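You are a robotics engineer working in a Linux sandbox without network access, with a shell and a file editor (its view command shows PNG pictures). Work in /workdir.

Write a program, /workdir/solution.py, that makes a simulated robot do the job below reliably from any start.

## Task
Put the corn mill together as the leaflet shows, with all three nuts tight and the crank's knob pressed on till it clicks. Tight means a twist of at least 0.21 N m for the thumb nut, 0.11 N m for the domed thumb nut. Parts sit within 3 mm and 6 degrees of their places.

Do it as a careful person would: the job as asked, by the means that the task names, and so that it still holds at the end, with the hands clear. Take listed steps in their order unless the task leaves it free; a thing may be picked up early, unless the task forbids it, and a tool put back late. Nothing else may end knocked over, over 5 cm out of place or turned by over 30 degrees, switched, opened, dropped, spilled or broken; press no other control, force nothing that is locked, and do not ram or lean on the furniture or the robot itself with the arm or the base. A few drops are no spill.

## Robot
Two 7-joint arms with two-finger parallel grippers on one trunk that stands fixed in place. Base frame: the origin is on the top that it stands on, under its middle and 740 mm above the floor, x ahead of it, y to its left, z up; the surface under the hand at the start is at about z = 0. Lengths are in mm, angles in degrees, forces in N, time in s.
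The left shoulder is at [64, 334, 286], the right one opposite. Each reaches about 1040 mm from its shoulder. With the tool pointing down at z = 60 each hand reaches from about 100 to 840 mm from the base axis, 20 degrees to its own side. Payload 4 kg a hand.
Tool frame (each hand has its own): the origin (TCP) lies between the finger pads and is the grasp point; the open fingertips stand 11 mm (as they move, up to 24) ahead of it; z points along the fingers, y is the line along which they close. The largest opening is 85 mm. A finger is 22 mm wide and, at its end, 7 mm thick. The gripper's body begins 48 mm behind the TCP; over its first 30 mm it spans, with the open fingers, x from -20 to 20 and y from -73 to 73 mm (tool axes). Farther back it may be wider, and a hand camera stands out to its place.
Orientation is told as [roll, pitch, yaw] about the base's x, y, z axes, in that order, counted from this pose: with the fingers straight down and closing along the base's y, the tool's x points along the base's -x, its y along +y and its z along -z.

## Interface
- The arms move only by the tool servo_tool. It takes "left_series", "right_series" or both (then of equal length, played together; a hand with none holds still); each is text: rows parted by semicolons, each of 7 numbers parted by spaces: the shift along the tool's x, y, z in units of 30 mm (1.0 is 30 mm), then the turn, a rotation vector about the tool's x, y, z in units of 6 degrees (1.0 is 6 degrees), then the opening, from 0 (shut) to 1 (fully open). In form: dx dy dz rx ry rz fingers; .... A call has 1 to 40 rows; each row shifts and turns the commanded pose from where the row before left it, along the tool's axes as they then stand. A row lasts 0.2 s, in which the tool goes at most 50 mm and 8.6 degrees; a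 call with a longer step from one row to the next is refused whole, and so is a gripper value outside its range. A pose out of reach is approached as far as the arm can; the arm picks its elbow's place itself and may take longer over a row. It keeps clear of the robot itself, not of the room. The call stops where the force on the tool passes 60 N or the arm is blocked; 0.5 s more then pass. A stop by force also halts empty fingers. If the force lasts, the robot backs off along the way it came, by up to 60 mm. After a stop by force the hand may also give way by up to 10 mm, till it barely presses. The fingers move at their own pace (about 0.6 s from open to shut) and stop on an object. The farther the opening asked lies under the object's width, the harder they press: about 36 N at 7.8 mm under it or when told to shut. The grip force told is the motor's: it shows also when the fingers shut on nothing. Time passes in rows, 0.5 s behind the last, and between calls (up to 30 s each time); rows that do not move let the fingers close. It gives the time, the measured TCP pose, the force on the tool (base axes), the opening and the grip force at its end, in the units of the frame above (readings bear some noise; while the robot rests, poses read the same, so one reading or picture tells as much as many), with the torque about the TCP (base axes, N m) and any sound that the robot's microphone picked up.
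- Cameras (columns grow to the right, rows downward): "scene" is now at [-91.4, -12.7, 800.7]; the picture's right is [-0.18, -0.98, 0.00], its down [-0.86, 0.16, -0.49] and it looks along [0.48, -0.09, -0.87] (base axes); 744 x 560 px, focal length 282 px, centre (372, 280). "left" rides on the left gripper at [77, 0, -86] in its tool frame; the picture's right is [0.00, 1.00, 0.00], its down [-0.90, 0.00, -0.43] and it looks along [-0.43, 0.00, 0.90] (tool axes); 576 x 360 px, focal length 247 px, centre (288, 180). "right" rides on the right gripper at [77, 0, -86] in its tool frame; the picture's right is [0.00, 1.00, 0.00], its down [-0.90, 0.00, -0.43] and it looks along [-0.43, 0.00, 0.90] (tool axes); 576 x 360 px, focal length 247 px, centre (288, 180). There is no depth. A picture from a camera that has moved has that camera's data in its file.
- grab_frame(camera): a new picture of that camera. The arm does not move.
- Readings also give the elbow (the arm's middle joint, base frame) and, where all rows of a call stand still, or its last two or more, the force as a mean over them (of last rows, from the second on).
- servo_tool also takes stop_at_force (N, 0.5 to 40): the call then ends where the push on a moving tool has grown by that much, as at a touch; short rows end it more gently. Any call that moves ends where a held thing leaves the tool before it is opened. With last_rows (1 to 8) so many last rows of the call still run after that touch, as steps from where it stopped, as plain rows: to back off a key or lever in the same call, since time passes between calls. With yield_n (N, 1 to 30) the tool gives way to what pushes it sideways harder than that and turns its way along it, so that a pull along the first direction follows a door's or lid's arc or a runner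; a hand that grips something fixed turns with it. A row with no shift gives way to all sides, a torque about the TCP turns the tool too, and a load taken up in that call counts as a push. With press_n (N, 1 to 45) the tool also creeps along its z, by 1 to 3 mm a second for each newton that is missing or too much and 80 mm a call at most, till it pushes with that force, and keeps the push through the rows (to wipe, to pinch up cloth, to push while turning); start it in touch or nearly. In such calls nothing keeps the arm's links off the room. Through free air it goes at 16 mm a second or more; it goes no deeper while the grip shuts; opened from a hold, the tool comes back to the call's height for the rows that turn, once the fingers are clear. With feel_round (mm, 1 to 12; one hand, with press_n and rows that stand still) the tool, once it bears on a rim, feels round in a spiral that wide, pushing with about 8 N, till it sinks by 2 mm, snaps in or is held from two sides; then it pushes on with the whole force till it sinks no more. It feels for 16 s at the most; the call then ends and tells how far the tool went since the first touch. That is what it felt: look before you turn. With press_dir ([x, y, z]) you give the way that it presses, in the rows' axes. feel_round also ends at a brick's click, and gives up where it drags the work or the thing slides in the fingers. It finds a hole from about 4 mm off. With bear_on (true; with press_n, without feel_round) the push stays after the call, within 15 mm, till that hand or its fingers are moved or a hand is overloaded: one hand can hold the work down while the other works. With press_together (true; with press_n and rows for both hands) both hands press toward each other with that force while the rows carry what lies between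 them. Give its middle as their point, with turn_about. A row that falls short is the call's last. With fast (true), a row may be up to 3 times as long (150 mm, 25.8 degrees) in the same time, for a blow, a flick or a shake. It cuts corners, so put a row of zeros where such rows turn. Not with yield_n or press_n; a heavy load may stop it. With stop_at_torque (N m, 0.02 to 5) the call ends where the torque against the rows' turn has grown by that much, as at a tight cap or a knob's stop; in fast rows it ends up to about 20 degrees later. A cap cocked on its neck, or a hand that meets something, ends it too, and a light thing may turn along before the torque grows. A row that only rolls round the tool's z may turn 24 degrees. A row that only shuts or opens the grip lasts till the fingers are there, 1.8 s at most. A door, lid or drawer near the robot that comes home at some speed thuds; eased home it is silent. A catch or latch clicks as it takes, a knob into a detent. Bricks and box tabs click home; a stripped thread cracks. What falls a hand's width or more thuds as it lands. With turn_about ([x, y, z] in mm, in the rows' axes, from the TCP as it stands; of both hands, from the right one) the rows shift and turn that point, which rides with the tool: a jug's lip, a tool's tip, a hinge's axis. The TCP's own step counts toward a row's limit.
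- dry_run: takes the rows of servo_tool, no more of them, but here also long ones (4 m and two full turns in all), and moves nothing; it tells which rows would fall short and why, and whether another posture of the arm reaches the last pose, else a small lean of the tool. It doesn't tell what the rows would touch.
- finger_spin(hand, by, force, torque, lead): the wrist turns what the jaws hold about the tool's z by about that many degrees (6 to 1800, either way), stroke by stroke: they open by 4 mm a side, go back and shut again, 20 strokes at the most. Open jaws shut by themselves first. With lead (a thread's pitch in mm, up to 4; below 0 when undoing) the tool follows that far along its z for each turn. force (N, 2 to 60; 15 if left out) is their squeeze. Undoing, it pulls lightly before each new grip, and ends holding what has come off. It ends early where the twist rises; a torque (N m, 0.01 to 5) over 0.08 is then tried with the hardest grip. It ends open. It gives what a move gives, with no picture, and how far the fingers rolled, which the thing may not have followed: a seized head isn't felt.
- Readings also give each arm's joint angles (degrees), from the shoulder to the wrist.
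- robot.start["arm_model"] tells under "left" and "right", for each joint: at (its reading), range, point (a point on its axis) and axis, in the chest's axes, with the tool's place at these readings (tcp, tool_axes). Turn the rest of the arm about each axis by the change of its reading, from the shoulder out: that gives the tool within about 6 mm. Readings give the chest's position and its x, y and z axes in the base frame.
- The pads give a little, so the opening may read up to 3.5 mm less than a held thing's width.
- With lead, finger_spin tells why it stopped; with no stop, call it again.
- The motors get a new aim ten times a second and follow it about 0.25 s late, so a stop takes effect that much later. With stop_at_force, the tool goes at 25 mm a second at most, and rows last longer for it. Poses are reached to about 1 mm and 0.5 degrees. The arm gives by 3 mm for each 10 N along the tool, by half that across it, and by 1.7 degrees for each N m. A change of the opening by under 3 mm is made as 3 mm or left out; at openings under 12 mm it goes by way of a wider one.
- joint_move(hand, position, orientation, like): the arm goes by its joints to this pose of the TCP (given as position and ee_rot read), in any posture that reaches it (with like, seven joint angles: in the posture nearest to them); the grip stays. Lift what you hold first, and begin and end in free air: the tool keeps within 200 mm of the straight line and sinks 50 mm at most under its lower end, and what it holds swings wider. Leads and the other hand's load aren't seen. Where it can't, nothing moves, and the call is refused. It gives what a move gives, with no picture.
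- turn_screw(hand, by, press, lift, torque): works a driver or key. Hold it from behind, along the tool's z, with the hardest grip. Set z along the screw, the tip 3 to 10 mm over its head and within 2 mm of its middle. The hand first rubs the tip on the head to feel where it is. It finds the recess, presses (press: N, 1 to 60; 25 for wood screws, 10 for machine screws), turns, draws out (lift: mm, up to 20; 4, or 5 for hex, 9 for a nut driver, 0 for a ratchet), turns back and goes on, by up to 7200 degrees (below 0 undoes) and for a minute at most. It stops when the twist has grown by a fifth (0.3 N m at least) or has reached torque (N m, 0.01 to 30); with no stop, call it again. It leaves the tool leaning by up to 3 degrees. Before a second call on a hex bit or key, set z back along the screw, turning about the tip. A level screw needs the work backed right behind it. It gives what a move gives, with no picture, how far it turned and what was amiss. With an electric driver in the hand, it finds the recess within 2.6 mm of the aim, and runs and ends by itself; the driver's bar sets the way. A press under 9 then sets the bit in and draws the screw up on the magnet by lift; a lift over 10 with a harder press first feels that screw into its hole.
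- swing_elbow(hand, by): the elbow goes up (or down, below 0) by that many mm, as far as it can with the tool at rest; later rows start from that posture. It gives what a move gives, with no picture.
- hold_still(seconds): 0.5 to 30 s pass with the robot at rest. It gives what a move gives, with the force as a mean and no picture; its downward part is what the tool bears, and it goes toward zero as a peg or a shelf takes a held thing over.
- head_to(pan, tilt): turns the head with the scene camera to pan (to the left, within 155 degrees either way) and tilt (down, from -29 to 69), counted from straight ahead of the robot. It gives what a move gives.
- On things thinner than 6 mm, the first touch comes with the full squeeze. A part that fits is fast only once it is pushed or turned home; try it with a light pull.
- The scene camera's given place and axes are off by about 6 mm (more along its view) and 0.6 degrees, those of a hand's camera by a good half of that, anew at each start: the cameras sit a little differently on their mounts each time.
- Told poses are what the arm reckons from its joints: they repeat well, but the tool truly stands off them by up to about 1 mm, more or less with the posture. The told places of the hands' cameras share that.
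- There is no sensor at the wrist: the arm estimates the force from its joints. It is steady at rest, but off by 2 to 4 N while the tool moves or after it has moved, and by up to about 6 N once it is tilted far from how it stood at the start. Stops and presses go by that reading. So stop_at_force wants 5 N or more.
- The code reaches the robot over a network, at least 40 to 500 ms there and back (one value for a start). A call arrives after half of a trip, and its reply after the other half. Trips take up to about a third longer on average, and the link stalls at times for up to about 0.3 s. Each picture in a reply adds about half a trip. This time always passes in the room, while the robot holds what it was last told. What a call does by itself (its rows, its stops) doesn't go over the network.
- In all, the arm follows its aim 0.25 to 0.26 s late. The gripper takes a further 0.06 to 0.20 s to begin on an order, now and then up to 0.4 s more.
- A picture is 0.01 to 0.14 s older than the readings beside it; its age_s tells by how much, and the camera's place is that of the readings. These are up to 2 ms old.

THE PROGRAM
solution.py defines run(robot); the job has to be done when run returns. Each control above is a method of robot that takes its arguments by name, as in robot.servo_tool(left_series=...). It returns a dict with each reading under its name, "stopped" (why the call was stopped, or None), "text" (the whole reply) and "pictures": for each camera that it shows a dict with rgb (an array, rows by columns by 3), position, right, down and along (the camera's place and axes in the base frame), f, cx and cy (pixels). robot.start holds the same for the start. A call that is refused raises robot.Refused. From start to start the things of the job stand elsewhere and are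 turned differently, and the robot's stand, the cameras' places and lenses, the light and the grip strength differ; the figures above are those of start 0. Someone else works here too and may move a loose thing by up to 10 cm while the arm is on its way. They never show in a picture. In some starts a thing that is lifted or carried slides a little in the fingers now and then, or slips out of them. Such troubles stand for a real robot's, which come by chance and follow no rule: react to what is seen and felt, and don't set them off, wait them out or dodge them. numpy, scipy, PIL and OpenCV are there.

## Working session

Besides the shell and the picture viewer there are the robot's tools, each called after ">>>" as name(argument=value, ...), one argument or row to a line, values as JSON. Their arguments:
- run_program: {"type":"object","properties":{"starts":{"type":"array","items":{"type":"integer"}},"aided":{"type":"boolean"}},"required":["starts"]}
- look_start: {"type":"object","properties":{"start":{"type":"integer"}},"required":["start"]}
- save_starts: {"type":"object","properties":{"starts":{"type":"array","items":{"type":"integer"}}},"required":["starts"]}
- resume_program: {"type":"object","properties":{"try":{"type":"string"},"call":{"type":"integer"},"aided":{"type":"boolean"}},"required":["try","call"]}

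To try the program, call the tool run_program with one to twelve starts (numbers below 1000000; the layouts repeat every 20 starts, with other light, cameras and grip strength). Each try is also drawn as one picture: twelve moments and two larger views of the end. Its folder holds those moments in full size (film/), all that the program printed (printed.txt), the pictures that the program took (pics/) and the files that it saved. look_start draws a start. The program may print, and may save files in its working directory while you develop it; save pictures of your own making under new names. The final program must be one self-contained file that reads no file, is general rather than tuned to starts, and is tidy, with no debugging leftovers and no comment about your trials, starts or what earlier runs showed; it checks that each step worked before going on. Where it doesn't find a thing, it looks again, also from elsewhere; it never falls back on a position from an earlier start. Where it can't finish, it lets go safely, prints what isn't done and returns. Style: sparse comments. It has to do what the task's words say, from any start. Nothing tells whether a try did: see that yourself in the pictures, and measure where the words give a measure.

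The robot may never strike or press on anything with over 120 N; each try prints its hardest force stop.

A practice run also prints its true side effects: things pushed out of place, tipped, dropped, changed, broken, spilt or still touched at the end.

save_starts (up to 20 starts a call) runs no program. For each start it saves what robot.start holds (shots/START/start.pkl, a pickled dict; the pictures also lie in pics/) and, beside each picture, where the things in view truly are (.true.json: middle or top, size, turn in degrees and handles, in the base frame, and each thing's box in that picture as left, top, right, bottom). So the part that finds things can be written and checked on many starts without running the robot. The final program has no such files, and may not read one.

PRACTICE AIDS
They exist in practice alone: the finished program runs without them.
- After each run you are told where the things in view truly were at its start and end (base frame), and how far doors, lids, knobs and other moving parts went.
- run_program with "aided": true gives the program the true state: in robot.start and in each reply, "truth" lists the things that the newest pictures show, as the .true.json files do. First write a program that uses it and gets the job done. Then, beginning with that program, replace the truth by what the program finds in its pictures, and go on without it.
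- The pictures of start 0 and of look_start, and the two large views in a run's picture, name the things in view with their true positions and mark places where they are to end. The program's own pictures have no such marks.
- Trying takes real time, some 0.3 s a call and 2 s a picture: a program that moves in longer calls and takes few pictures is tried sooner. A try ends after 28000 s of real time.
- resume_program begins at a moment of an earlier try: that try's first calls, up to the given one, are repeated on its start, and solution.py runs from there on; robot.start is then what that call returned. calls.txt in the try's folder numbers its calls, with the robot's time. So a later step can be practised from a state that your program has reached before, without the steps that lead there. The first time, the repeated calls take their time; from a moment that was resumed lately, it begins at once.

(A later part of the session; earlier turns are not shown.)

```bash
cd /workdir; ls -la; wc -l src/*.py dev/*.py; cat src/a_geom.py src/b_solid.py
```

```text
total 9032
drwxr-xr-x  8 agent agent    4096 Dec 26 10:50 .
drwxr-xr-x 22 root  root     4096 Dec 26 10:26 ..
drwxr-xr-x  2 agent agent    4096 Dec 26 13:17 dev
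-rw-r--r--  1 agent agent 2196615 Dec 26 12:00 m.png
-rw-r--r--  1 agent agent 3264330 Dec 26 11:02 m0.png
-rw-r--r--  1 agent agent 3677947 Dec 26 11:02 m1.png
drwxr-xr-x  2 agent agent    4096 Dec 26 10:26 pics
drwxr-xr-x 27 agent agent    4096 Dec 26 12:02 runs
drwxr-xr-x 22 agent agent    4096 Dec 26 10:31 shots
-rw-r--r--  1 agent agent     764 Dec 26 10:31 show2.py
-rw-r--r--  1 agent agent     451 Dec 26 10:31 show_truth.py
-rw-r--r--  1 agent agent   65445 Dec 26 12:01 solution.py
drwxr-xr-x  2 agent agent    4096 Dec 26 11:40 src
drwxr-xr-x  3 agent agent    4096 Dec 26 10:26 start0
    80 src/a_geom.py
   173 src/b_solid.py
    48 src/c_models.py
    99 src/d_kin.py
   242 src/e_motion.py
    88 src/f_view.py
   103 src/g_fit.py
   198 src/h_find.py
    89 src/i_plan.py
   194 src/k_job.py
    53 dev/base.py
    13 dev/build.py
    68 dev/bundle.py
    21 dev/crops.py
    52 dev/data.py
    25 dev/grid.py
    36 dev/harness.py
    50 dev/kin.py
    12 dev/lib.py
    19 dev/logs.py
    17 dev/mont.py
    27 dev/params.py
    50 dev/run_aided.py
    87 dev/run_side.py
    41 dev/run_survey.py
     5 dev/show_ims.py
    20 dev/side.py
    32 dev/survey_core.py
    26 dev/t_col.py
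    28 dev/t_find.py
    13 dev/t_fit.py
    14 dev/t_ident.py
    48 dev/t_pads.py
    16 dev/t_park.py
    25 dev/t_plan.py
    22 dev/t_table.py
     8 dev/tl.py
  2142 total
"""Puts the corn mill together, step by step as its leaflet shows."""
import functools
import itertools
import math

import cv2
import numpy as np
from scipy.spatial.transform import Rotation

X, Y, Z = np.eye(3)
FINGERS_DOWN = np.diag([-1.0, 1.0, -1.0])
FULL_GAP = 85.3


class Trouble(Exception):
    """A step did not work out."""


# ---------------------------------------------------------------- geometry

def unit(v):
    return v / np.maximum(np.linalg.norm(v, axis=-1, keepdims=True), 1e-9)


def wrap(angle, period=360.0):
    return (angle + period / 2) % period - period / 2


def shift(x=0.0, y=0.0, z=0.0):
    T = np.eye(4)
    T[:3, 3] = x, y, z
    return T


def turn(axis, degrees):
    T = np.eye(4)
    T[:3, :3] = Rotation.from_rotvec(np.asarray(axis) * degrees, degrees=True).as_matrix()
    return T


def pose(R, p):
    T = np.eye(4)
    T[:3, :3], T[:3, 3] = R, p
    return T


def inverse(T):
    return pose(T[:3, :3].T, -T[:3, :3].T @ T[:3, 3])


def apply(T, points):
    return np.asarray(points) @ T[:3, :3].T + T[:3, 3]


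def raised(T, by):
    return shift(z=by) @ T


def heading(v):
    return math.degrees(math.atan2(v[1], v[0]))


def angle_between(a, b):
    return math.degrees(math.acos(np.clip(unit(a) @ unit(b), -1, 1)))


def rotvec(T):
    return Rotation.from_matrix(T[:3, :3]).as_rotvec(degrees=True)


def tool_pose(p, yaw, tilt=0.0):
    """Fingers down at p; yaw 0 has the camera on the -x side, and a positive tilt lowers the camera."""
    return shift(*p) @ turn(Z, yaw) @ turn(Y, -tilt) @ pose(FINGERS_DOWN, np.zeros(3))


def between(A, B, step, degrees):
    """Poses on the straight way from A to B, without A."""
    d, r = B[:3, 3] - A[:3, 3], rotvec(inverse(A) @ B)
    n = max(1, math.ceil(np.linalg.norm(d) / step), math.ceil(np.linalg.norm(r) / degrees))
    return [shift(*(d * k / n)) @ A @ turn(r, k / n) for k in range(1, n + 1)]


# ---------------------------------------------------------------- solids
# An edge is a set of rows (point, tangent).

def segment(a, b, step):
    n = max(1, round(np.linalg.norm(b - a) / step))
    return np.hstack([a + np.outer((np.arange(n) + 0.5) / n, b - a), np.tile(unit(b - a), (n, 1))])


def circle(radius, z, step):
    a = np.linspace(0, 2 * np.pi, max(6, round(2 * np.pi * radius / step)), endpoint=False)
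    return np.stack([radius * np.cos(a), radius * np.sin(a), z + 0 * a, -np.sin(a), np.cos(a), 0 * a], 1)


def moved(T, edges):
    return np.hstack([apply(T, edges[:, :3]), edges[:, 3:] @ T[:3, :3].T])


class Box:
    def __init__(self, xs, ys, zs, look=None, T=np.eye(4)):
        spans = np.array([xs, ys, zs], float)
        self.T, self.half = T @ shift(*spans.mean(1)), np.abs(spans[:, 1] - spans[:, 0]) / 2
        self.back, self.look = inverse(self.T), look

    def distance(self, points):
        d = np.abs(apply(self.back, points)) - self.half
        return np.linalg.norm(np.maximum(d, 0), axis=-1) + np.minimum(d.max(-1), 0)

    def edges(self, eye, step):
        corners = np.array(list(itertools.product((-1, 1), repeat=3)))
        return moved(self.T, np.vstack([segment(a * self.half, b * self.half, step)
                                        for a, b in itertools.combinations(corners, 2) if np.sum(a != b) == 1]))

    def skin(self, step):
        ticks = [np.linspace(-h, h, max(3, math.ceil(2 * h / step) + 1)) for h in self.half]
        points = np.stack(np.meshgrid(*ticks), -1).reshape(-1, 3)
        return apply(self.T, points[np.any(np.abs(points) == self.half, 1)])


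class Lathe:
    """A body of revolution about z; its section is given counterclockwise as (radius, height)."""
    STEP, PAD = 0.25, 12.0

    def __init__(self, section, look=None, T=np.eye(4)):
        self.section, self.look, self.T, self.back = np.array(section, float), look, T, inverse(T)
        self.sides = list(zip(self.section, np.roll(self.section, -1, 0)))
        self.low = np.array([0.0, self.section[:, 1].min() - self.PAD])
        self.high = self.section.max(0) + self.PAD

    def field(self):
        ticks = [np.arange(a, b + self.STEP, self.STEP) for a, b in zip(self.low, self.high)]
        grid = np.stack(np.meshgrid(*ticks, indexing='ij'), -1)
        nearest, inside = np.full(grid.shape[:2], np.inf), np.zeros(grid.shape[:2], bool)
        for a, b in self.sides:
            if a[0] == b[0] == 0:
                continue
            t = np.clip((grid - a) @ (b - a) / ((b - a) @ (b - a)), 0, 1)
            nearest = np.minimum(nearest, np.linalg.norm(grid - a - t[..., None] * (b - a), axis=-1))
            if a[1] != b[1]:
                crossing = a[0] + (grid[..., 1] - a[1]) * (b[0] - a[0]) / (b[1] - a[1])
                inside ^= ((a[1] > grid[..., 1]) != (b[1] > grid[..., 1])) & (grid[..., 0] < crossing)
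        return np.where(inside, -nearest, nearest)

    def distance(self, points):
        p = apply(self.back, points)
        rz = np.stack([np.hypot(p[..., 0], p[..., 1]), p[..., 2]], -1)
        near = np.clip(rz, self.low, self.high)
        i = np.rint((near - self.low) / self.STEP).astype(int)
        return self.field[i[..., 0], i[..., 1]] + np.linalg.norm(rz - near, axis=-1) * 0.9

    def edges(self, eye, step):
        """Sharp rims, and the outline as seen from the eye."""
        eye = apply(self.back, eye)
        off, azimuth = math.hypot(*eye[:2]), math.atan2(eye[1], eye[0])
        normals = [unit(np.array([b[1] - a[1], a[0] - b[0]])) for a, b in self.sides]
        found = []
        for (a, b), n, before in zip(self.sides, normals, np.roll(normals, 1, 0)):
            if a[0] > 0:
                rim = circle(a[0], a[1], step)
                to_eye = np.stack([rim[:, :2] @ eye[:2] / a[0] - a[0], eye[2] - rim[:, 2]], 1)
                found.append(rim[(n @ before < 0.65) | ((to_eye @ n > 0) != (to_eye @ before > 0))])
            level = n[0] * a[0] - n[1] * (eye[2] - a[1])
            if n[0] > 0 and abs(level) < n[0] * off:
                for angle in azimuth + np.array([-1, 1]) * math.acos(level / (n[0] * off)):
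                    ends = [np.array([r * math.cos(angle), r * math.sin(angle), z]) for r, z in (a, b)]
                    found.append(segment(*ends, step))
        return moved(self.T, np.vstack(found))

    def skin(self, step):
        rings = [circle(r, z, step)[:, :3] for a, b in self.sides if a[0] + b[0] > 0
                 for r, z in np.linspace(a, b, math.ceil(np.linalg.norm(b - a) / step), endpoint=False) if r > 0]
        return apply(self.T, np.vstack(rings))


def tube(outer, inner, low, high, look=None, T=np.eye(4)):
    return Lathe([(inner, low), (outer, low), (outer, high), (inner, high)], look, T)


class Model:
    """A thing's shape. Holes are (x, y, z, radius) of rims on its top; period is its symmetry about z, 0 if round."""

    def __init__(self, name, *solids, holes=(), period=0):
        self.name, self.solids, self.holes, self.period = name, solids, holes, period
        self.look = solids[0].look

    def hull(self):
        points = np.vstack([solid.skin(7.0) for solid in self.solids])
        points = points[self.distance(points) > -0.3]
        return points[np.unique(np.rint(points / 5), axis=0, return_index=True)[1]]

    def middle(self):
        return (self.hull.min(0) + self.hull.max(0)) / 2 * ([1, 1, 1] if self.period else Z)

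    def radius(self):
        return np.linalg.norm(self.hull - self.middle, axis=1).max()

    def distance(self, points):
        return functools.reduce(np.minimum, [solid.distance(points) for solid in self.solids])

    def edges(self, eye, step):
        edges = np.vstack([solid.edges(eye, step) for solid in self.solids if solid.look]
                          + [moved(shift(x, y), circle(r, z, step)) for x, y, z, r in self.holes])
        return edges[self.distance(edges[:, :3]) > -0.3]

    def hides(self, points, eye, slack=0.3):
        """Which of the points it hides from the eye."""
        rays, length = unit(eye - points), np.linalg.norm(eye - points, axis=1)
        along = np.sum((self.middle - points) * rays, 1)
        room = self.radius ** 2 - np.sum((self.middle - points) ** 2, 1) + along ** 2
        half = np.sqrt(np.maximum(room, 0))
        t, end = np.maximum(along - half, 0.6), np.minimum(along + half, length)
        hidden, open_ = np.zeros(len(points), bool), np.flatnonzero(t < end)
        while len(open_):
            d = self.distance(points[open_] + rays[open_] * t[open_, None])
            hidden[open_] = d < -slack
            t[open_] += np.maximum(d + slack, 0.8 + 0.015 * t[open_])
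            open_ = open_[~hidden[open_] & (t[open_] < end[open_])]
        return hidden


class Thing:
    """A thing in the room. It may ride on a base: another thing, or the arm that holds it."""

    def __init__(self, model, T, base=None):
        self.model, self.name, self.own, self.base = model, model.name, T, base

    @property
    def T(self):
        return self.base.T @ self.own if self.base else self.own

    @T.setter
    def T(self, T):
        self.own = inverse(self.base.T) @ T if self.base else T

    @property
    def centre(self):
        return apply(self.T, self.model.middle)

    def ride_on(self, base):
        T, self.base = self.T, base
        self.T = T

    def distance(self, points):
        return self.model.distance(apply(inverse(self.T), points))

    def hides(self, points, eye, slack=0.3):
        back = inverse(self.T)
        return self.model.hides(apply(back, points), apply(back, eye), slack)
```

```bash
cd /workdir; cat src/c_models.py src/d_kin.py
```

```text
# ---------------------------------------------------------------- the parts, each upright on z = 0
# Rims are drawn at the middle of their bevels.

POST_X, PIN_X = 88.0, 80.0
CASE = Model(
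    'case',
    Box((-101.8, 101.8), (-59.8, 59.8), (51.8, 73.6), 'brown'), Box((-107.6, 107.6), (-67.6, 67.6), (0.5, 6.5), 'grey'),
    Box((-101.8, -41), (-59.8, 59.8), (6.5, 51.8), 'brown'), Box((41, 101.8), (-59.8, 59.8), (6.5, 51.8), 'brown'),
    Box((-41, 41), (-59.8, 59.8), (6.5, 11.8), 'brown'), Box((-41, 41), (50, 59.8), (11.8, 51.8), 'brown'),
    tube(34, 28.5, 73.6, 80.7, 'grey'), tube(10, 5.1, 73.6, 79.8, 'brass'),
    *[tube(3.9, 0, 73.6, 176, 'grey', shift(x)) for x in (-POST_X, POST_X)], period=360)
DRAWER = Model(
    'drawer',
    Box((-45.6, 45.6), (-46.3, -38.7), (0.5, 43.4), 'wood'), Box((-35.2, 35.2), (-38.7, 60.6), (0.2, 4.6), 'wood'),
    Box((-40, -35.2), (-38.7, 64), (0.2, 36.2), 'wood'), Box((35.2, 40), (-38.7, 64), (0.2, 36.2), 'wood'),
    Box((-35.2, 35.2), (60.6, 65.4), (0.2, 34.3), 'wood'),
    tube(8.7, 0, 53, 64.7, 'brass', shift(z=23.5) @ turn(X, 90)), period=360)
RING_BURR = Model('ring burr', Lathe([(23.3, 0.5), (27.7, 0.5), (27.7, 24.8), (26.8, 25.7), (23.3, 25.7)], 'grey'))
HOLDER = Model('spindle holder', Box((-26.9, 26.9), (-26.9, 26.9), (0.3, 27.6), 'wood'), period=90)
SPINDLE = Model(
    'spindle', Lathe([(0, 0.3), (4.9, 0.3), (4.9, 20), (8.9, 20), (8.9, 22.7), (4.9, 22.7), (4.9, 129.8), (3.3, 129.8),
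                      (3.3, 141), (2.7, 141), (2.7, 151.5), (0, 151.5)], 'grey'), period=90)
CONE_BURR = Model('cone burr', Lathe([(5.6, 0.5), (18.7, 0.5), (18.7, 3.3), (10.4, 20), (10.4, 31.8), (5.6, 31.8)], 'grey'))
HOPPER = Model('hopper', Lathe([(28.5, 0.5), (33, 0.5), (33, 10.8), (52.8, 39.6), (52.8, 55.8), (49.8, 55.8), (49.8, 42),
                                (24.4, 10.4), (24.4, 7), (28.5, 7)], 'red'))
SLEEVE = Model('sleeve', tube(9.9, 4.8, 0.5, 76, 'grey'))
BRIDGE = Model('bridge', Box((-104.7, 104.7), (-15.8, 15.8), (0.5, 11.6), 'grey'),
               holes=[(-POST_X, 0, 11.6, 5.2), (0, 0, 11.6, 10.1), (POST_X, 0, 11.6, 5.2)], period=180)
BUSH = Model('bush', Lathe([(5.4, 0.5), (8.9, 0.5), (8.9, 12.4), (13.4, 12.4), (13.4, 23.2), (5.4, 23.2)], 'brass'))
THUMB_NUT = Model('thumb nut', Lathe([(4.5, 0.5), (9.3, 0.5), (9.3, 3.5), (14.6, 3.5), (14.6, 14.3), (4.5, 14.3)], 'brass'))
SETTING_RING = Model('setting ring', tube(16.8, 5, 0.5, 15.2, 'cream'))
CRANK = Model('crank', tube(11.9, 0, 0.5, 11.3, 'grey'), tube(10.9, 0, 0.5, 11.3, 'grey', shift(PIN_X)),
              Box((9.5, PIN_X - 8.3), (-6.7, 6.7), (0.5, 11), 'grey'), tube(3.9, 0, 11.3, 31.5, 'grey', shift(PIN_X)),
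              period=360)
DOMED_NUT = Model('domed nut', Lathe([(0, 0.5), (12.4, 0.5), (12.4, 9.8), (11, 13.5), (8.2, 16.7), (4, 18.6), (0, 19)],
                                     'grey'))
KNOB = Model('knob', Lathe([(4.5, 0), (12.3, 0), (12.8, 21.6), (16.1, 28.2), (16.1, 37.4), (13.4, 41.1), (5.4, 44.8),
                            (0, 44.8), (0, 21), (4.5, 21)], 'wood'))
LEANING = shift(y=-96) @ turn(X, -27)
LEAFLET = Model('leaflet', Box((-210, 210), (0, 3), (0, 297), 'grey', LEANING),
                Box((-207, 207), (3, 140), (3, 294), None, LEANING), period=360)

MAST = Model('mast', tube(50, 0, 0, 90), Box((-115, 68), (-28, 28), (85, 110)),
             tube(24, 0, 0, 690, T=shift(z=100) @ turn(Y, -14.2)), Box((-200, -112), (-65, 65), (745, 880)))
PEDESTAL = tube(50, 0, 0, 290)
COARSE_HAND = np.array([[0, 0, -10, 60], [0, 0, -70, 80], [20, 0, -140, 80]], float)


# ---------------------------------------------------------------- the arm's shape

def fingertip(gap):
    """How far the fingertips stand ahead of the TCP at this opening."""
    return math.sqrt(57.5 ** 2 - (gap / 2 - 5.7) ** 2) - 33.0


def beads(a, b, radius, count):
    return [[*p, radius] for p in np.linspace(a, b, count)]


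def hand_spheres(gap):
    """The gripper as spheres (x, y, z, radius) in the tool frame."""
    y, tip, share = gap / 2, fingertip(gap), gap / FULL_GAP
    spheres = []
    for s in (-1, 1):
        for x in (-7.5, 0, 7.5):
            spheres += beads((x, s * (y + 3.7), tip - 3.7), (x, s * (y + 3.7), tip - 34), 3.9, 6)
            spheres += beads((x, s * (y + 10), tip - 10), (x, s * (y + 10), tip - 34), 4.5, 4)
        for x in (-9, 9):
            spheres += beads((x, s * (y + 20), tip - 47), (x, s * (55 + 9 * share), -63 - 22 * share), 10, 6)
            spheres += beads((x, s * (y + 9), tip - 43), (x, s * 13, -76), 10, 5)
        spheres += [[0, s * 28, -78, 22], [77, s * 8, -95, 20]]
        spheres += beads((60, s * 10, -165), (60, s * 32, -165), 24, 2)
    spheres += [[0, 0, -68, 21], [50, 0, -112, 10]] + beads((0, 0, -118), (0, 0, -178), 43, 3)
    return np.array(spheres)


class Chain:
    """Kinematics of one arm, from the model that the robot tells."""
    LINKS = ((1, 2, 2, 62), (2, 3, 3, 58), (3, 3, 1, 68), (3, 4, 4, 52), (4, 5, 2, 50), (5, 6, 3, 48))

    def __init__(self, model, chest):
        self.zero, self.limits = np.array(model['at']), np.array(model['range'])
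        self.points, self.axes = np.array(model['point']) + chest, unit(np.array(model['axis']))
        self.cross = [np.cross(a, -np.eye(3)) for a in self.axes]
        self.tool = pose(Rotation.from_matrix(np.array(model['tool_axes']).T).as_matrix(),
                         np.array(model['tcp']) + chest)
        T, points, axes = self.forward(np.zeros(7))
        self.shoulder = np.array([*points[0, :2], points[1, 2]])
        self.upper, self.fore, self.hand = np.diff([points[1, 2], points[3, 2], points[5, 2], T[2, 3]])
        self.signs = np.sign(axes.sum(1))

    def forward(self, q):
        """Tool pose, joint points and joint axes, for one posture or a stack of them."""
        a = np.radians(np.asarray(q) - self.zero)[..., None, None]
        R, t = np.eye(3), np.zeros(3)
        points, axes = np.empty((2, *a.shape[:-2], 3))
        for i, K in enumerate(self.cross):
            points[..., i, :], axes[..., i, :] = R @ self.points[i] + t, R @ self.axes[i]
            R = R @ (np.eye(3) + np.sin(a[..., i, :, :]) * K + (1 - np.cos(a[..., i, :, :])) * (K @ K))
            t = points[..., i, :] - R @ self.points[i]
        T = np.zeros((*a.shape[:-3], 4, 4))
        T[..., :3, :3], T[..., :3, 3], T[..., 3, 3] = R @ self.tool[:3, :3], R @ self.tool[:3, 3] + t, 1
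        return T, points, axes

    def refine(self, T, q):
        """The posture near q that reaches T with the third joint unchanged."""
        q, free = np.array(q, float), [0, 1, 3, 4, 5, 6]
        for _ in range(20):
            now, points, axes = self.forward(q)
            error = np.r_[T[:3, 3] - now[:3, 3], 300 * np.radians(rotvec(T @ inverse(now)))]
            if np.linalg.norm(error) < 0.3:
                return q
            J = np.vstack([np.cross(axes, now[:3, 3] - points).T, 300 * axes.T])[:, free]
            step = np.degrees(np.linalg.solve(J.T @ J + 25 * np.eye(6), J.T @ error))
            q[free] += step * min(1, 25 / np.abs(step).max())
        return None

    def posture(self, T):
        """The elbow-up posture for a tool pose, or None."""
        reach = T[:3, 3] - self.hand * T[:3, 2] - self.shoulder
        d, u, f = np.linalg.norm(reach), self.upper, self.fore
        if not 240 < d < u + f - 2:
            return None
        bend = math.degrees(math.acos((d * d - u * u - f * f) / (2 * u * f)))
        lean = angle_between(reach, Z) - math.degrees(math.acos((u * u + d * d - f * f) / (2 * u * d)))
        q = np.array([heading(reach), lean, 0, bend, 0, 0, 0]) * self.signs
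        W = self.forward(q)[0][:3, :3].T @ T[:3, :3]
        q[4:] = np.array([heading(-W[:, 2]), angle_between(W[:, 2], Z), -heading(W[2])]) * self.signs[4:]
        q = self.refine(T, q)
        return q if q is not None and self.slack(q) > 0 else None

    def slack(self, q):
        """Degrees left to the nearest joint limit, less a reserve."""
        return np.minimum(q - self.limits[:, 0], self.limits[:, 1] - q).min() - 2.0

    def spheres(self, qs, hand):
        """Centres (postures, spheres, 3) and radii of the links, then of the given tool-frame spheres."""
        T, points, _ = self.forward(np.atleast_2d(qs))
        centres, radii = [], []
        for a, b, count, radius in self.LINKS:
            for t in np.arange(count) / count:
                centres.append(points[:, a] * (1 - t) + points[:, b] * t)
                radii.append(radius)
        in_hand = np.einsum('nij,sj->nsi', T[:, :3, :3], hand[:, :3]) + T[:, None, :3, 3]
        return np.concatenate([np.stack(centres, 1), in_hand], 1), np.r_[radii, hand[:, 3]]
```

```bash
cd /workdir; cat src/e_motion.py src/f_view.py
```

```text
# ---------------------------------------------------------------- room and motion

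def load_spheres(model, in_hand):
    return np.c_[apply(in_hand, model.hull), np.full(len(model.hull), 1.5)]


class Room:
    """The table with its two walls, and everything that stands on it."""
    HALF = np.array([400.0, 600.0])

    def __init__(self, table):
        self.table, self.things, self.arms, self.mast = table, [], [], Thing(MAST, np.eye(4))

    def wall_distance(self, points):
        p = apply(inverse(self.table), points)
        return np.minimum(self.HALF[0] - p[..., 0], self.HALF[1] + p[..., 1])

    def edge_distance(self, points):
        return (self.HALF - np.abs(apply(inverse(self.table), points)[..., :2])).min(-1)

    def fixed_distance(self, points):
        """Distance to the mast and to the arms' pedestals."""
        d = MAST.distance(points)
        for arm in self.arms:
            d = np.minimum(d, PEDESTAL.distance(points - arm.chain.shoulder * [1, 1, 0]))
        return d

    def look(self, arm=None):
        """A new picture from that arm's camera, or from the head's."""
        name = arm.name if arm else 'scene'
        picture = self.arms[0].robot.grab_frame(camera=name)['pictures'][name]
        return self.view(picture, arm)

    def view(self, picture, arm=None):
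        view = View(picture)
        if arm:
            view.tool, view.T = arm.T, arm.T @ arm.camera
        parts = [a.chain.spheres(a.q, hand_spheres(a.gap)) for a in self.arms]
        centres, radii = np.vstack([c[0] for c, _ in parts]), np.concatenate([r for _, r in parts]) + 1.2
        ahead = np.linalg.norm(centres - view.eye, axis=1) > radii + 20
        view.arm, view.spheres = arm, (centres[ahead], radii[ahead])
        return view

    def clearance(self, arm, qs, hand, ignore=(), other=True):
        """Free space round the hand at each posture. The links and the robot itself get extra room."""
        centres, radii = arm.chain.spheres(qs, hand)
        links = len(radii) - len(hand)
        radii[:links] += 5
        d = np.minimum(self.wall_distance(centres) - 10, self.fixed_distance(centres) - 12)
        d[:, :3] = np.inf
        d[:, 3:links] = np.minimum(d[:, 3:links], centres[:, 3:links, 2])
        for thing in self.things:
            if thing not in ignore and thing is not arm.load:
                near = np.linalg.norm(centres - thing.centre, axis=-1) < thing.model.radius + radii + 60
                if near.any():
                    d[near] = np.minimum(d[near], thing.distance(centres[near]))
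        free = (d - radii).min(1)
        pairs = [(centres[:, links:], radii[links:], centres[:, :5], radii[:5] - 8)]
        if other:
            pairs.append((centres, radii + 10, *arm.twin.chain.spheres(arm.twin.q, COARSE_HAND)))
        for a, ra, b, rb in pairs:
            free = np.minimum(free, (np.linalg.norm(a[:, :, None] - b[:, None], axis=-1) - ra[:, None] - rb).min((1, 2)))
        return np.minimum(free, 60.0)


class Arm:
    PARK = np.array([0.0, -22.0, 0.0, 100.0, 0.0, 102.0, 0.0])
    HIGH = (5, 85), (-5, 95), (15, 60), (-22, 100), (-10, 70)

    def __init__(self, robot, name, room):
        self.robot, self.name, self.room = robot, name, room
        self.chain = Chain(robot.start['arm_model'][name], np.array(robot.start['chest position']))
        self.load, self.opening = None, 1.0
        self.read(robot.start)
        self.aim, self.lens = self.T, View(robot.start['pictures'][name])
        self.camera = inverse(self.T) @ self.lens.T
        room.arms.append(self)

    @property
    def twin(self):
        return self.room.arms[self is self.room.arms[0]]

    def read(self, reply):
        def get(key):
            return np.array(reply[f'{self.name}_{key}'], float)
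        self.reply = reply
        R = Rotation.from_euler('xyz', get('ee_rot'), degrees=True).as_matrix() @ FINGERS_DOWN
        self.T, self.q, self.gap = pose(R, get('position')), get('joint angles'), float(get('finger_gap'))
        self.force, self.torque = get('contact_force'), get('wrist_torque')
        self.squeeze = float(get('finger_force'))

    def call(self, tool, **arguments):
        reply = getattr(self.robot, tool)(**arguments)
        for arm in self.room.arms:
            arm.read(reply)
        return reply

    def rest(self, seconds=0.5):
        return self.call('hold_still', seconds=seconds)

    def spheres(self):
        hand = hand_spheres(self.gap)
        if self.load is None:
            return hand
        return np.vstack([hand, load_spheres(self.load.model, self.load.own)])

    def rows(self, poses):
        rows, last = [], self.aim
        for T in poses:
            step = inverse(last) @ T
            rows.append(' '.join(f'{v:.5f}' for v in [*step[:3, 3] / 30, *rotvec(step) / 6, self.opening]))
            last = T
        return '; '.join(rows)

    def play(self, poses, **options):
        """Runs the tool through the poses; tells why it stopped, or None."""
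        for i in range(0, len(poses), 40):
            chunk = poses[i:i + 40]
            reply = self.call('servo_tool', **{f'{self.name}_series': self.rows(chunk)}, **options)
            self.aim = chunk[-1]
            if reply['stopped'] or 'press_n' in options:
                self.aim = self.T
            if reply['stopped']:
                return reply['stopped']
        return None

    def line(self, *goals, step=40.0, degrees=8.0, **options):
        poses = [self.aim]
        for goal in goals:
            poses += between(poses[-1], goal, step, degrees)
        return self.play(poses[1:], **options)

    def fingers(self, gap):
        self.opening = float(np.clip(gap / FULL_GAP, 0, 1))
        return self.play([self.aim])

    def joint_way_is_free(self, a, b, hand, margin, floor):
        n = 2 + int(np.abs(b - a).max() / 3)
        qs = np.linspace(a, b, n)
        centres, radii = self.chain.spheres(qs[[0, -1]], hand)
        floor = min(floor, (centres[..., 2] - radii).min() - 3)
        centres, radii = self.chain.spheres(qs, hand)
        if (centres[..., 2] - radii).min() < floor:
            return False
        free = self.room.clearance(self, qs, hand)
        ramp = np.abs(qs - a).max(1) * 0.7, np.abs(qs - b).max(1) * 0.7
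        return bool(np.all(free >= np.minimum(margin, np.minimum(free[0] + ramp[0], free[-1] + ramp[1]) - 1)))

    def joint_way(self, goal, margin=20.0, floor=100.0):
        """Postures that lead to the goal without touching anything, or None."""
        hand = self.spheres()

        def free(a, b):
            return self.joint_way_is_free(a, b, hand, margin, floor)
        if free(self.q, goal):
            return [goal]
        vias = [np.array([self.q[0] + share * (goal[0] - self.q[0]), lean, 0, bend, 0, 180 - lean - bend, q7])
                for share in (0.0, 0.5, 1.0) for lean, bend in self.HIGH for q7 in {self.q[6], goal[6]}]
        vias = [v for v, room in zip(vias, self.room.clearance(self, np.array(vias), hand)) if room > margin]
        outs, ins = [v for v in vias if free(self.q, v)], [v for v in vias if free(v, goal)]
        ways = [[a, goal] if a is b else [a, b, goal] for a in outs for b in ins]
        ways.sort(key=lambda way: np.abs(np.diff([self.q, *way], axis=0)).max(1).sum() + 30 * len(way))
        return next((w for w in ways if len(w) == 2 or free(w[0], w[1])), None) or self.sampled_way(goal, free, margin)

    def sampled_way(self, goal, free, margin):
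        """Grows a tree of free steps from either end till the two meet."""
        random, hand = np.random.default_rng(0), self.spheres()
        trees = [[[self.q]], [[goal]]]
        low, high = np.minimum(self.q, goal) - 50, np.maximum(self.q, goal) + 50
        for k in range(1500):
            target = np.clip(random.uniform(low, high), *(self.chain.limits + [8, -8]).T)
            branch = min(trees[k % 2], key=lambda way: np.abs(way[-1] - target).max())
            q = branch[-1] + (target - branch[-1]) * min(1, 35 / np.abs(target - branch[-1]).max())
            centres, radii = self.chain.spheres(q, hand)
            if (centres[0, :, 2] - radii).min() < 150 or self.room.clearance(self, q, hand)[0] < margin:
                continue
            if not free(branch[-1], q):
                continue
            trees[k % 2].append(branch + [q])
            other = min(trees[1 - k % 2], key=lambda way: np.abs(way[-1] - q).max())
            if free(q, other[-1]):
                rest, way = (branch + [q] + other[::-1])[::1 - 2 * (k % 2)], [self.q]
                while len(rest) > 1:
                    rest = rest[next(i for i in range(len(rest) - 1, 0, -1) if i == 1 or free(rest[0], rest[i])):]
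                    way.append(rest[0])
                return way[1:]
        return None

    def joint_step(self, q, T=None, depth=0):
        T = self.chain.forward(q)[0] if T is None else T
        angles = Rotation.from_matrix(T[:3, :3] @ FINGERS_DOWN).as_euler('xyz', degrees=True)
        try:
            reply = self.call('joint_move', hand=self.name, position=T[:3, 3].tolist(), orientation=angles.tolist(),
                              like=q.tolist())
        except self.robot.Refused as refusal:
            print('refused', depth, refusal)
            if depth == 2:
                raise Trouble(f'the {self.name} arm finds no way: {refusal}')
            self.joint_step((self.q + q) / 2, None, depth + 1)
            return self.joint_step(q, T, depth + 1)
        self.aim = self.T if reply['stopped'] else T
        return reply['stopped']

    def follow(self, way, T=None):
        for via in way:
            stopped = self.joint_step(via, T if via is way[-1] else None)
            if stopped:
                raise Trouble(f'the {self.name} arm was stopped: {stopped}')

    def gap_to_twin(self, qs, twin_q):
        a, ra = self.chain.spheres(qs, COARSE_HAND)
        b, rb = self.twin.chain.spheres(twin_q, COARSE_HAND)
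        return (np.linalg.norm(a[:, :, None] - b[:, None], axis=-1) - ra[:, None] - rb).min()

    def park(self, away_from=None):
        """Draws the arm in, turned so that it leaves room for these postures of the other arm."""
        goals = [np.r_[swing, self.PARK[1:6], np.clip(self.q[6], -120, 120)] for swing in range(-120, 121, 30)]

        def cost(goal):
            free = 100 if away_from is None else self.twin.gap_to_twin(away_from, goal)
            return max(100 - free, 0) + abs(goal[0]) / 10
        for goal in sorted(goals, key=cost):
            if np.abs(goal - self.q)[:6].max() < 12:
                return
            way = self.joint_way(goal) if self.room.clearance(self, goal, self.spheres())[0] > 25 else None
            if way:
                return self.follow(way)

    def travel(self, T, then=()):
        """Takes the tool to T through free air. The other arm leaves room, also for the tool poses that follow."""
        qs = [self.chain.posture(P) for P in (T, *then)]
        if qs[0] is None:
            raise Trouble(f'the {self.name} arm does not reach there')
        needed = np.vstack([np.linspace(self.q, qs[0], 8)[1:], *[q for q in qs if q is not None]])
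        if self.gap_to_twin(needed, self.twin.q) < 60:
            self.twin.park(needed)
        way = self.joint_way(qs[0])
        if way is None:
            raise Trouble(f'the {self.name} arm has no free way')
        self.follow(way, T)


# ---------------------------------------------------------------- pictures

def sureness(contrast):
    squared = np.maximum(contrast, 0) ** 2
    return squared / (squared + 0.014 ** 2)


class View:
    """A picture with its camera. Spheres (centres, radii) stand for the arms where they block the sight."""
    DIRECTIONS = circle(1, 0, np.pi / 12)[:12, :2]

    def __init__(self, picture):
        self.rgb, self.spheres, self.masks = picture['rgb'].astype(np.float32), None, None
        self.f, self.centre = picture['f'], np.array([picture['cx'], picture['cy']]) - 0.5
        axes = np.array([picture['right'], picture['down'], picture['along']]).T
        self.T = pose(Rotation.from_matrix(axes).as_matrix(), picture['position'])
        self.size = np.array(self.rgb.shape[1::-1])

    @property
    def eye(self):
        return self.T[:3, 3]

    def shows(self, points, things=(), border=4):
        pixels = self.project(points)
        shown = np.all((pixels > border) & (pixels < self.size - 1 - border), 1) & ((points - self.eye) @ self.T[:3, 2] > 20)
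        if self.spheres is not None:
            centres, radii = self.spheres[0] - self.eye, self.spheres[1]
            rays = points[shown] - self.eye
            along = np.clip(unit(rays) @ centres.T, 0, np.linalg.norm(rays, axis=1)[:, None])
            shown[shown] = np.all(np.sum(centres ** 2, 1) + along * (along - 2 * unit(rays) @ centres.T) > radii ** 2, 1)
        for thing in things:
            shown[shown] = ~thing.hides(points[shown], self.eye, -1.0)
        return shown

    def contrast(self):
        """Relative contrast across each of the directions, as pictures stacked on each other."""
        soft = cv2.GaussianBlur(self.rgb, (0, 0), 0.7)
        light = 8 * (cv2.GaussianBlur(soft.mean(2), (0, 0), 5) + 30)
        gx, gy = cv2.Sobel(soft, -1, 1, 0), cv2.Sobel(soft, -1, 0, 1)
        xx, xy, yy = [np.mean(a * b, 2) / light ** 2 for a, b in ((gx, gx), (gx, gy), (gy, gy))]
        across = [np.sqrt(np.abs(xx * c * c + 2 * xy * c * s + yy * s * s)) for c, s in self.DIRECTIONS.tolist()]
        return np.maximum(np.array(across) - 0.8 * np.roll(across, len(across) // 2, 0), 0)

    def ridges(self):
        """How surely a sharp edge lies at each pixel, for each direction."""
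        ridges = []
        for contrast, direction in zip(self.contrast, self.DIRECTIONS):
            near, far = [[cv2.warpAffine(contrast, np.c_[np.eye(2), s * by * direction], contrast.shape[::-1])
                          for s in (-1, 1)] for by in (1, 3)]
            ridge = sureness(contrast - np.minimum(*far)) * (contrast >= np.maximum(*near))
            ridges.append(np.maximum(ridge, 0.6 * cv2.dilate(ridge, np.ones((3, 3)))))
        return np.array(ridges)

    def direction(self, normals):
        count = len(self.DIRECTIONS)
        return np.rint(np.arctan2(normals[..., 1], normals[..., 0]) / np.pi * count).astype(int) % count

    def project(self, points):
        p = (points - self.T[:3, 3]) @ self.T[:3, :3]
        return self.centre + self.f * p[..., :2] / np.maximum(p[..., 2:], 1.0)

    def on_level(self, pixels, z=0.0):
        rays = np.concatenate([(pixels - self.centre) / self.f, np.ones_like(pixels[..., :1])], -1) @ self.T[:3, :3].T
        return self.T[:3, 3] + rays * ((z - self.T[2, 3]) / np.minimum(rays[..., 2], -1e-3))[..., None]

    def pixels(self):
        return np.stack(np.meshgrid(np.arange(self.size[0]), np.arange(self.size[1])), -1).astype(float)


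def find_table(view):
    """The table's frame: x towards the back wall, -y towards the side wall."""
    log = np.log(cv2.GaussianBlur(view.rgb, (0, 0), 1.5) + 4)
    over_red, over_both = log[..., 1] - log[..., 0], log[..., 1] - (log[..., 0] + log[..., 2]) / 2
    ground = view.on_level(view.pixels())
    ahead = (np.abs(ground[..., 0] - 250) < 200) & (np.abs(ground[..., 1]) < 300)
    green = (over_both > 0.6 * np.median(over_both[ahead])) & (over_red > np.median(over_red[ahead]) - 0.12)
    green &= np.linalg.norm(ground[..., :2], axis=-1) < 1300
    green = cv2.morphologyEx(green.astype(np.uint8), cv2.MORPH_OPEN, np.ones((5, 5)))
    _, labels, stats, _ = cv2.connectedComponentsWithStats(green)
    green = (green > 0) & (stats[labels, cv2.CC_STAT_AREA] > 300)
    middle, sides, angle = cv2.minAreaRect(ground[green][:, :2].astype(np.float32))
    if np.abs(np.sort(sides) / 2 - Room.HALF).max() > 40:
        return None
    return shift(*middle) @ turn(Z, wrap(angle + 90 * (sides[0] > sides[1]), 180))
```

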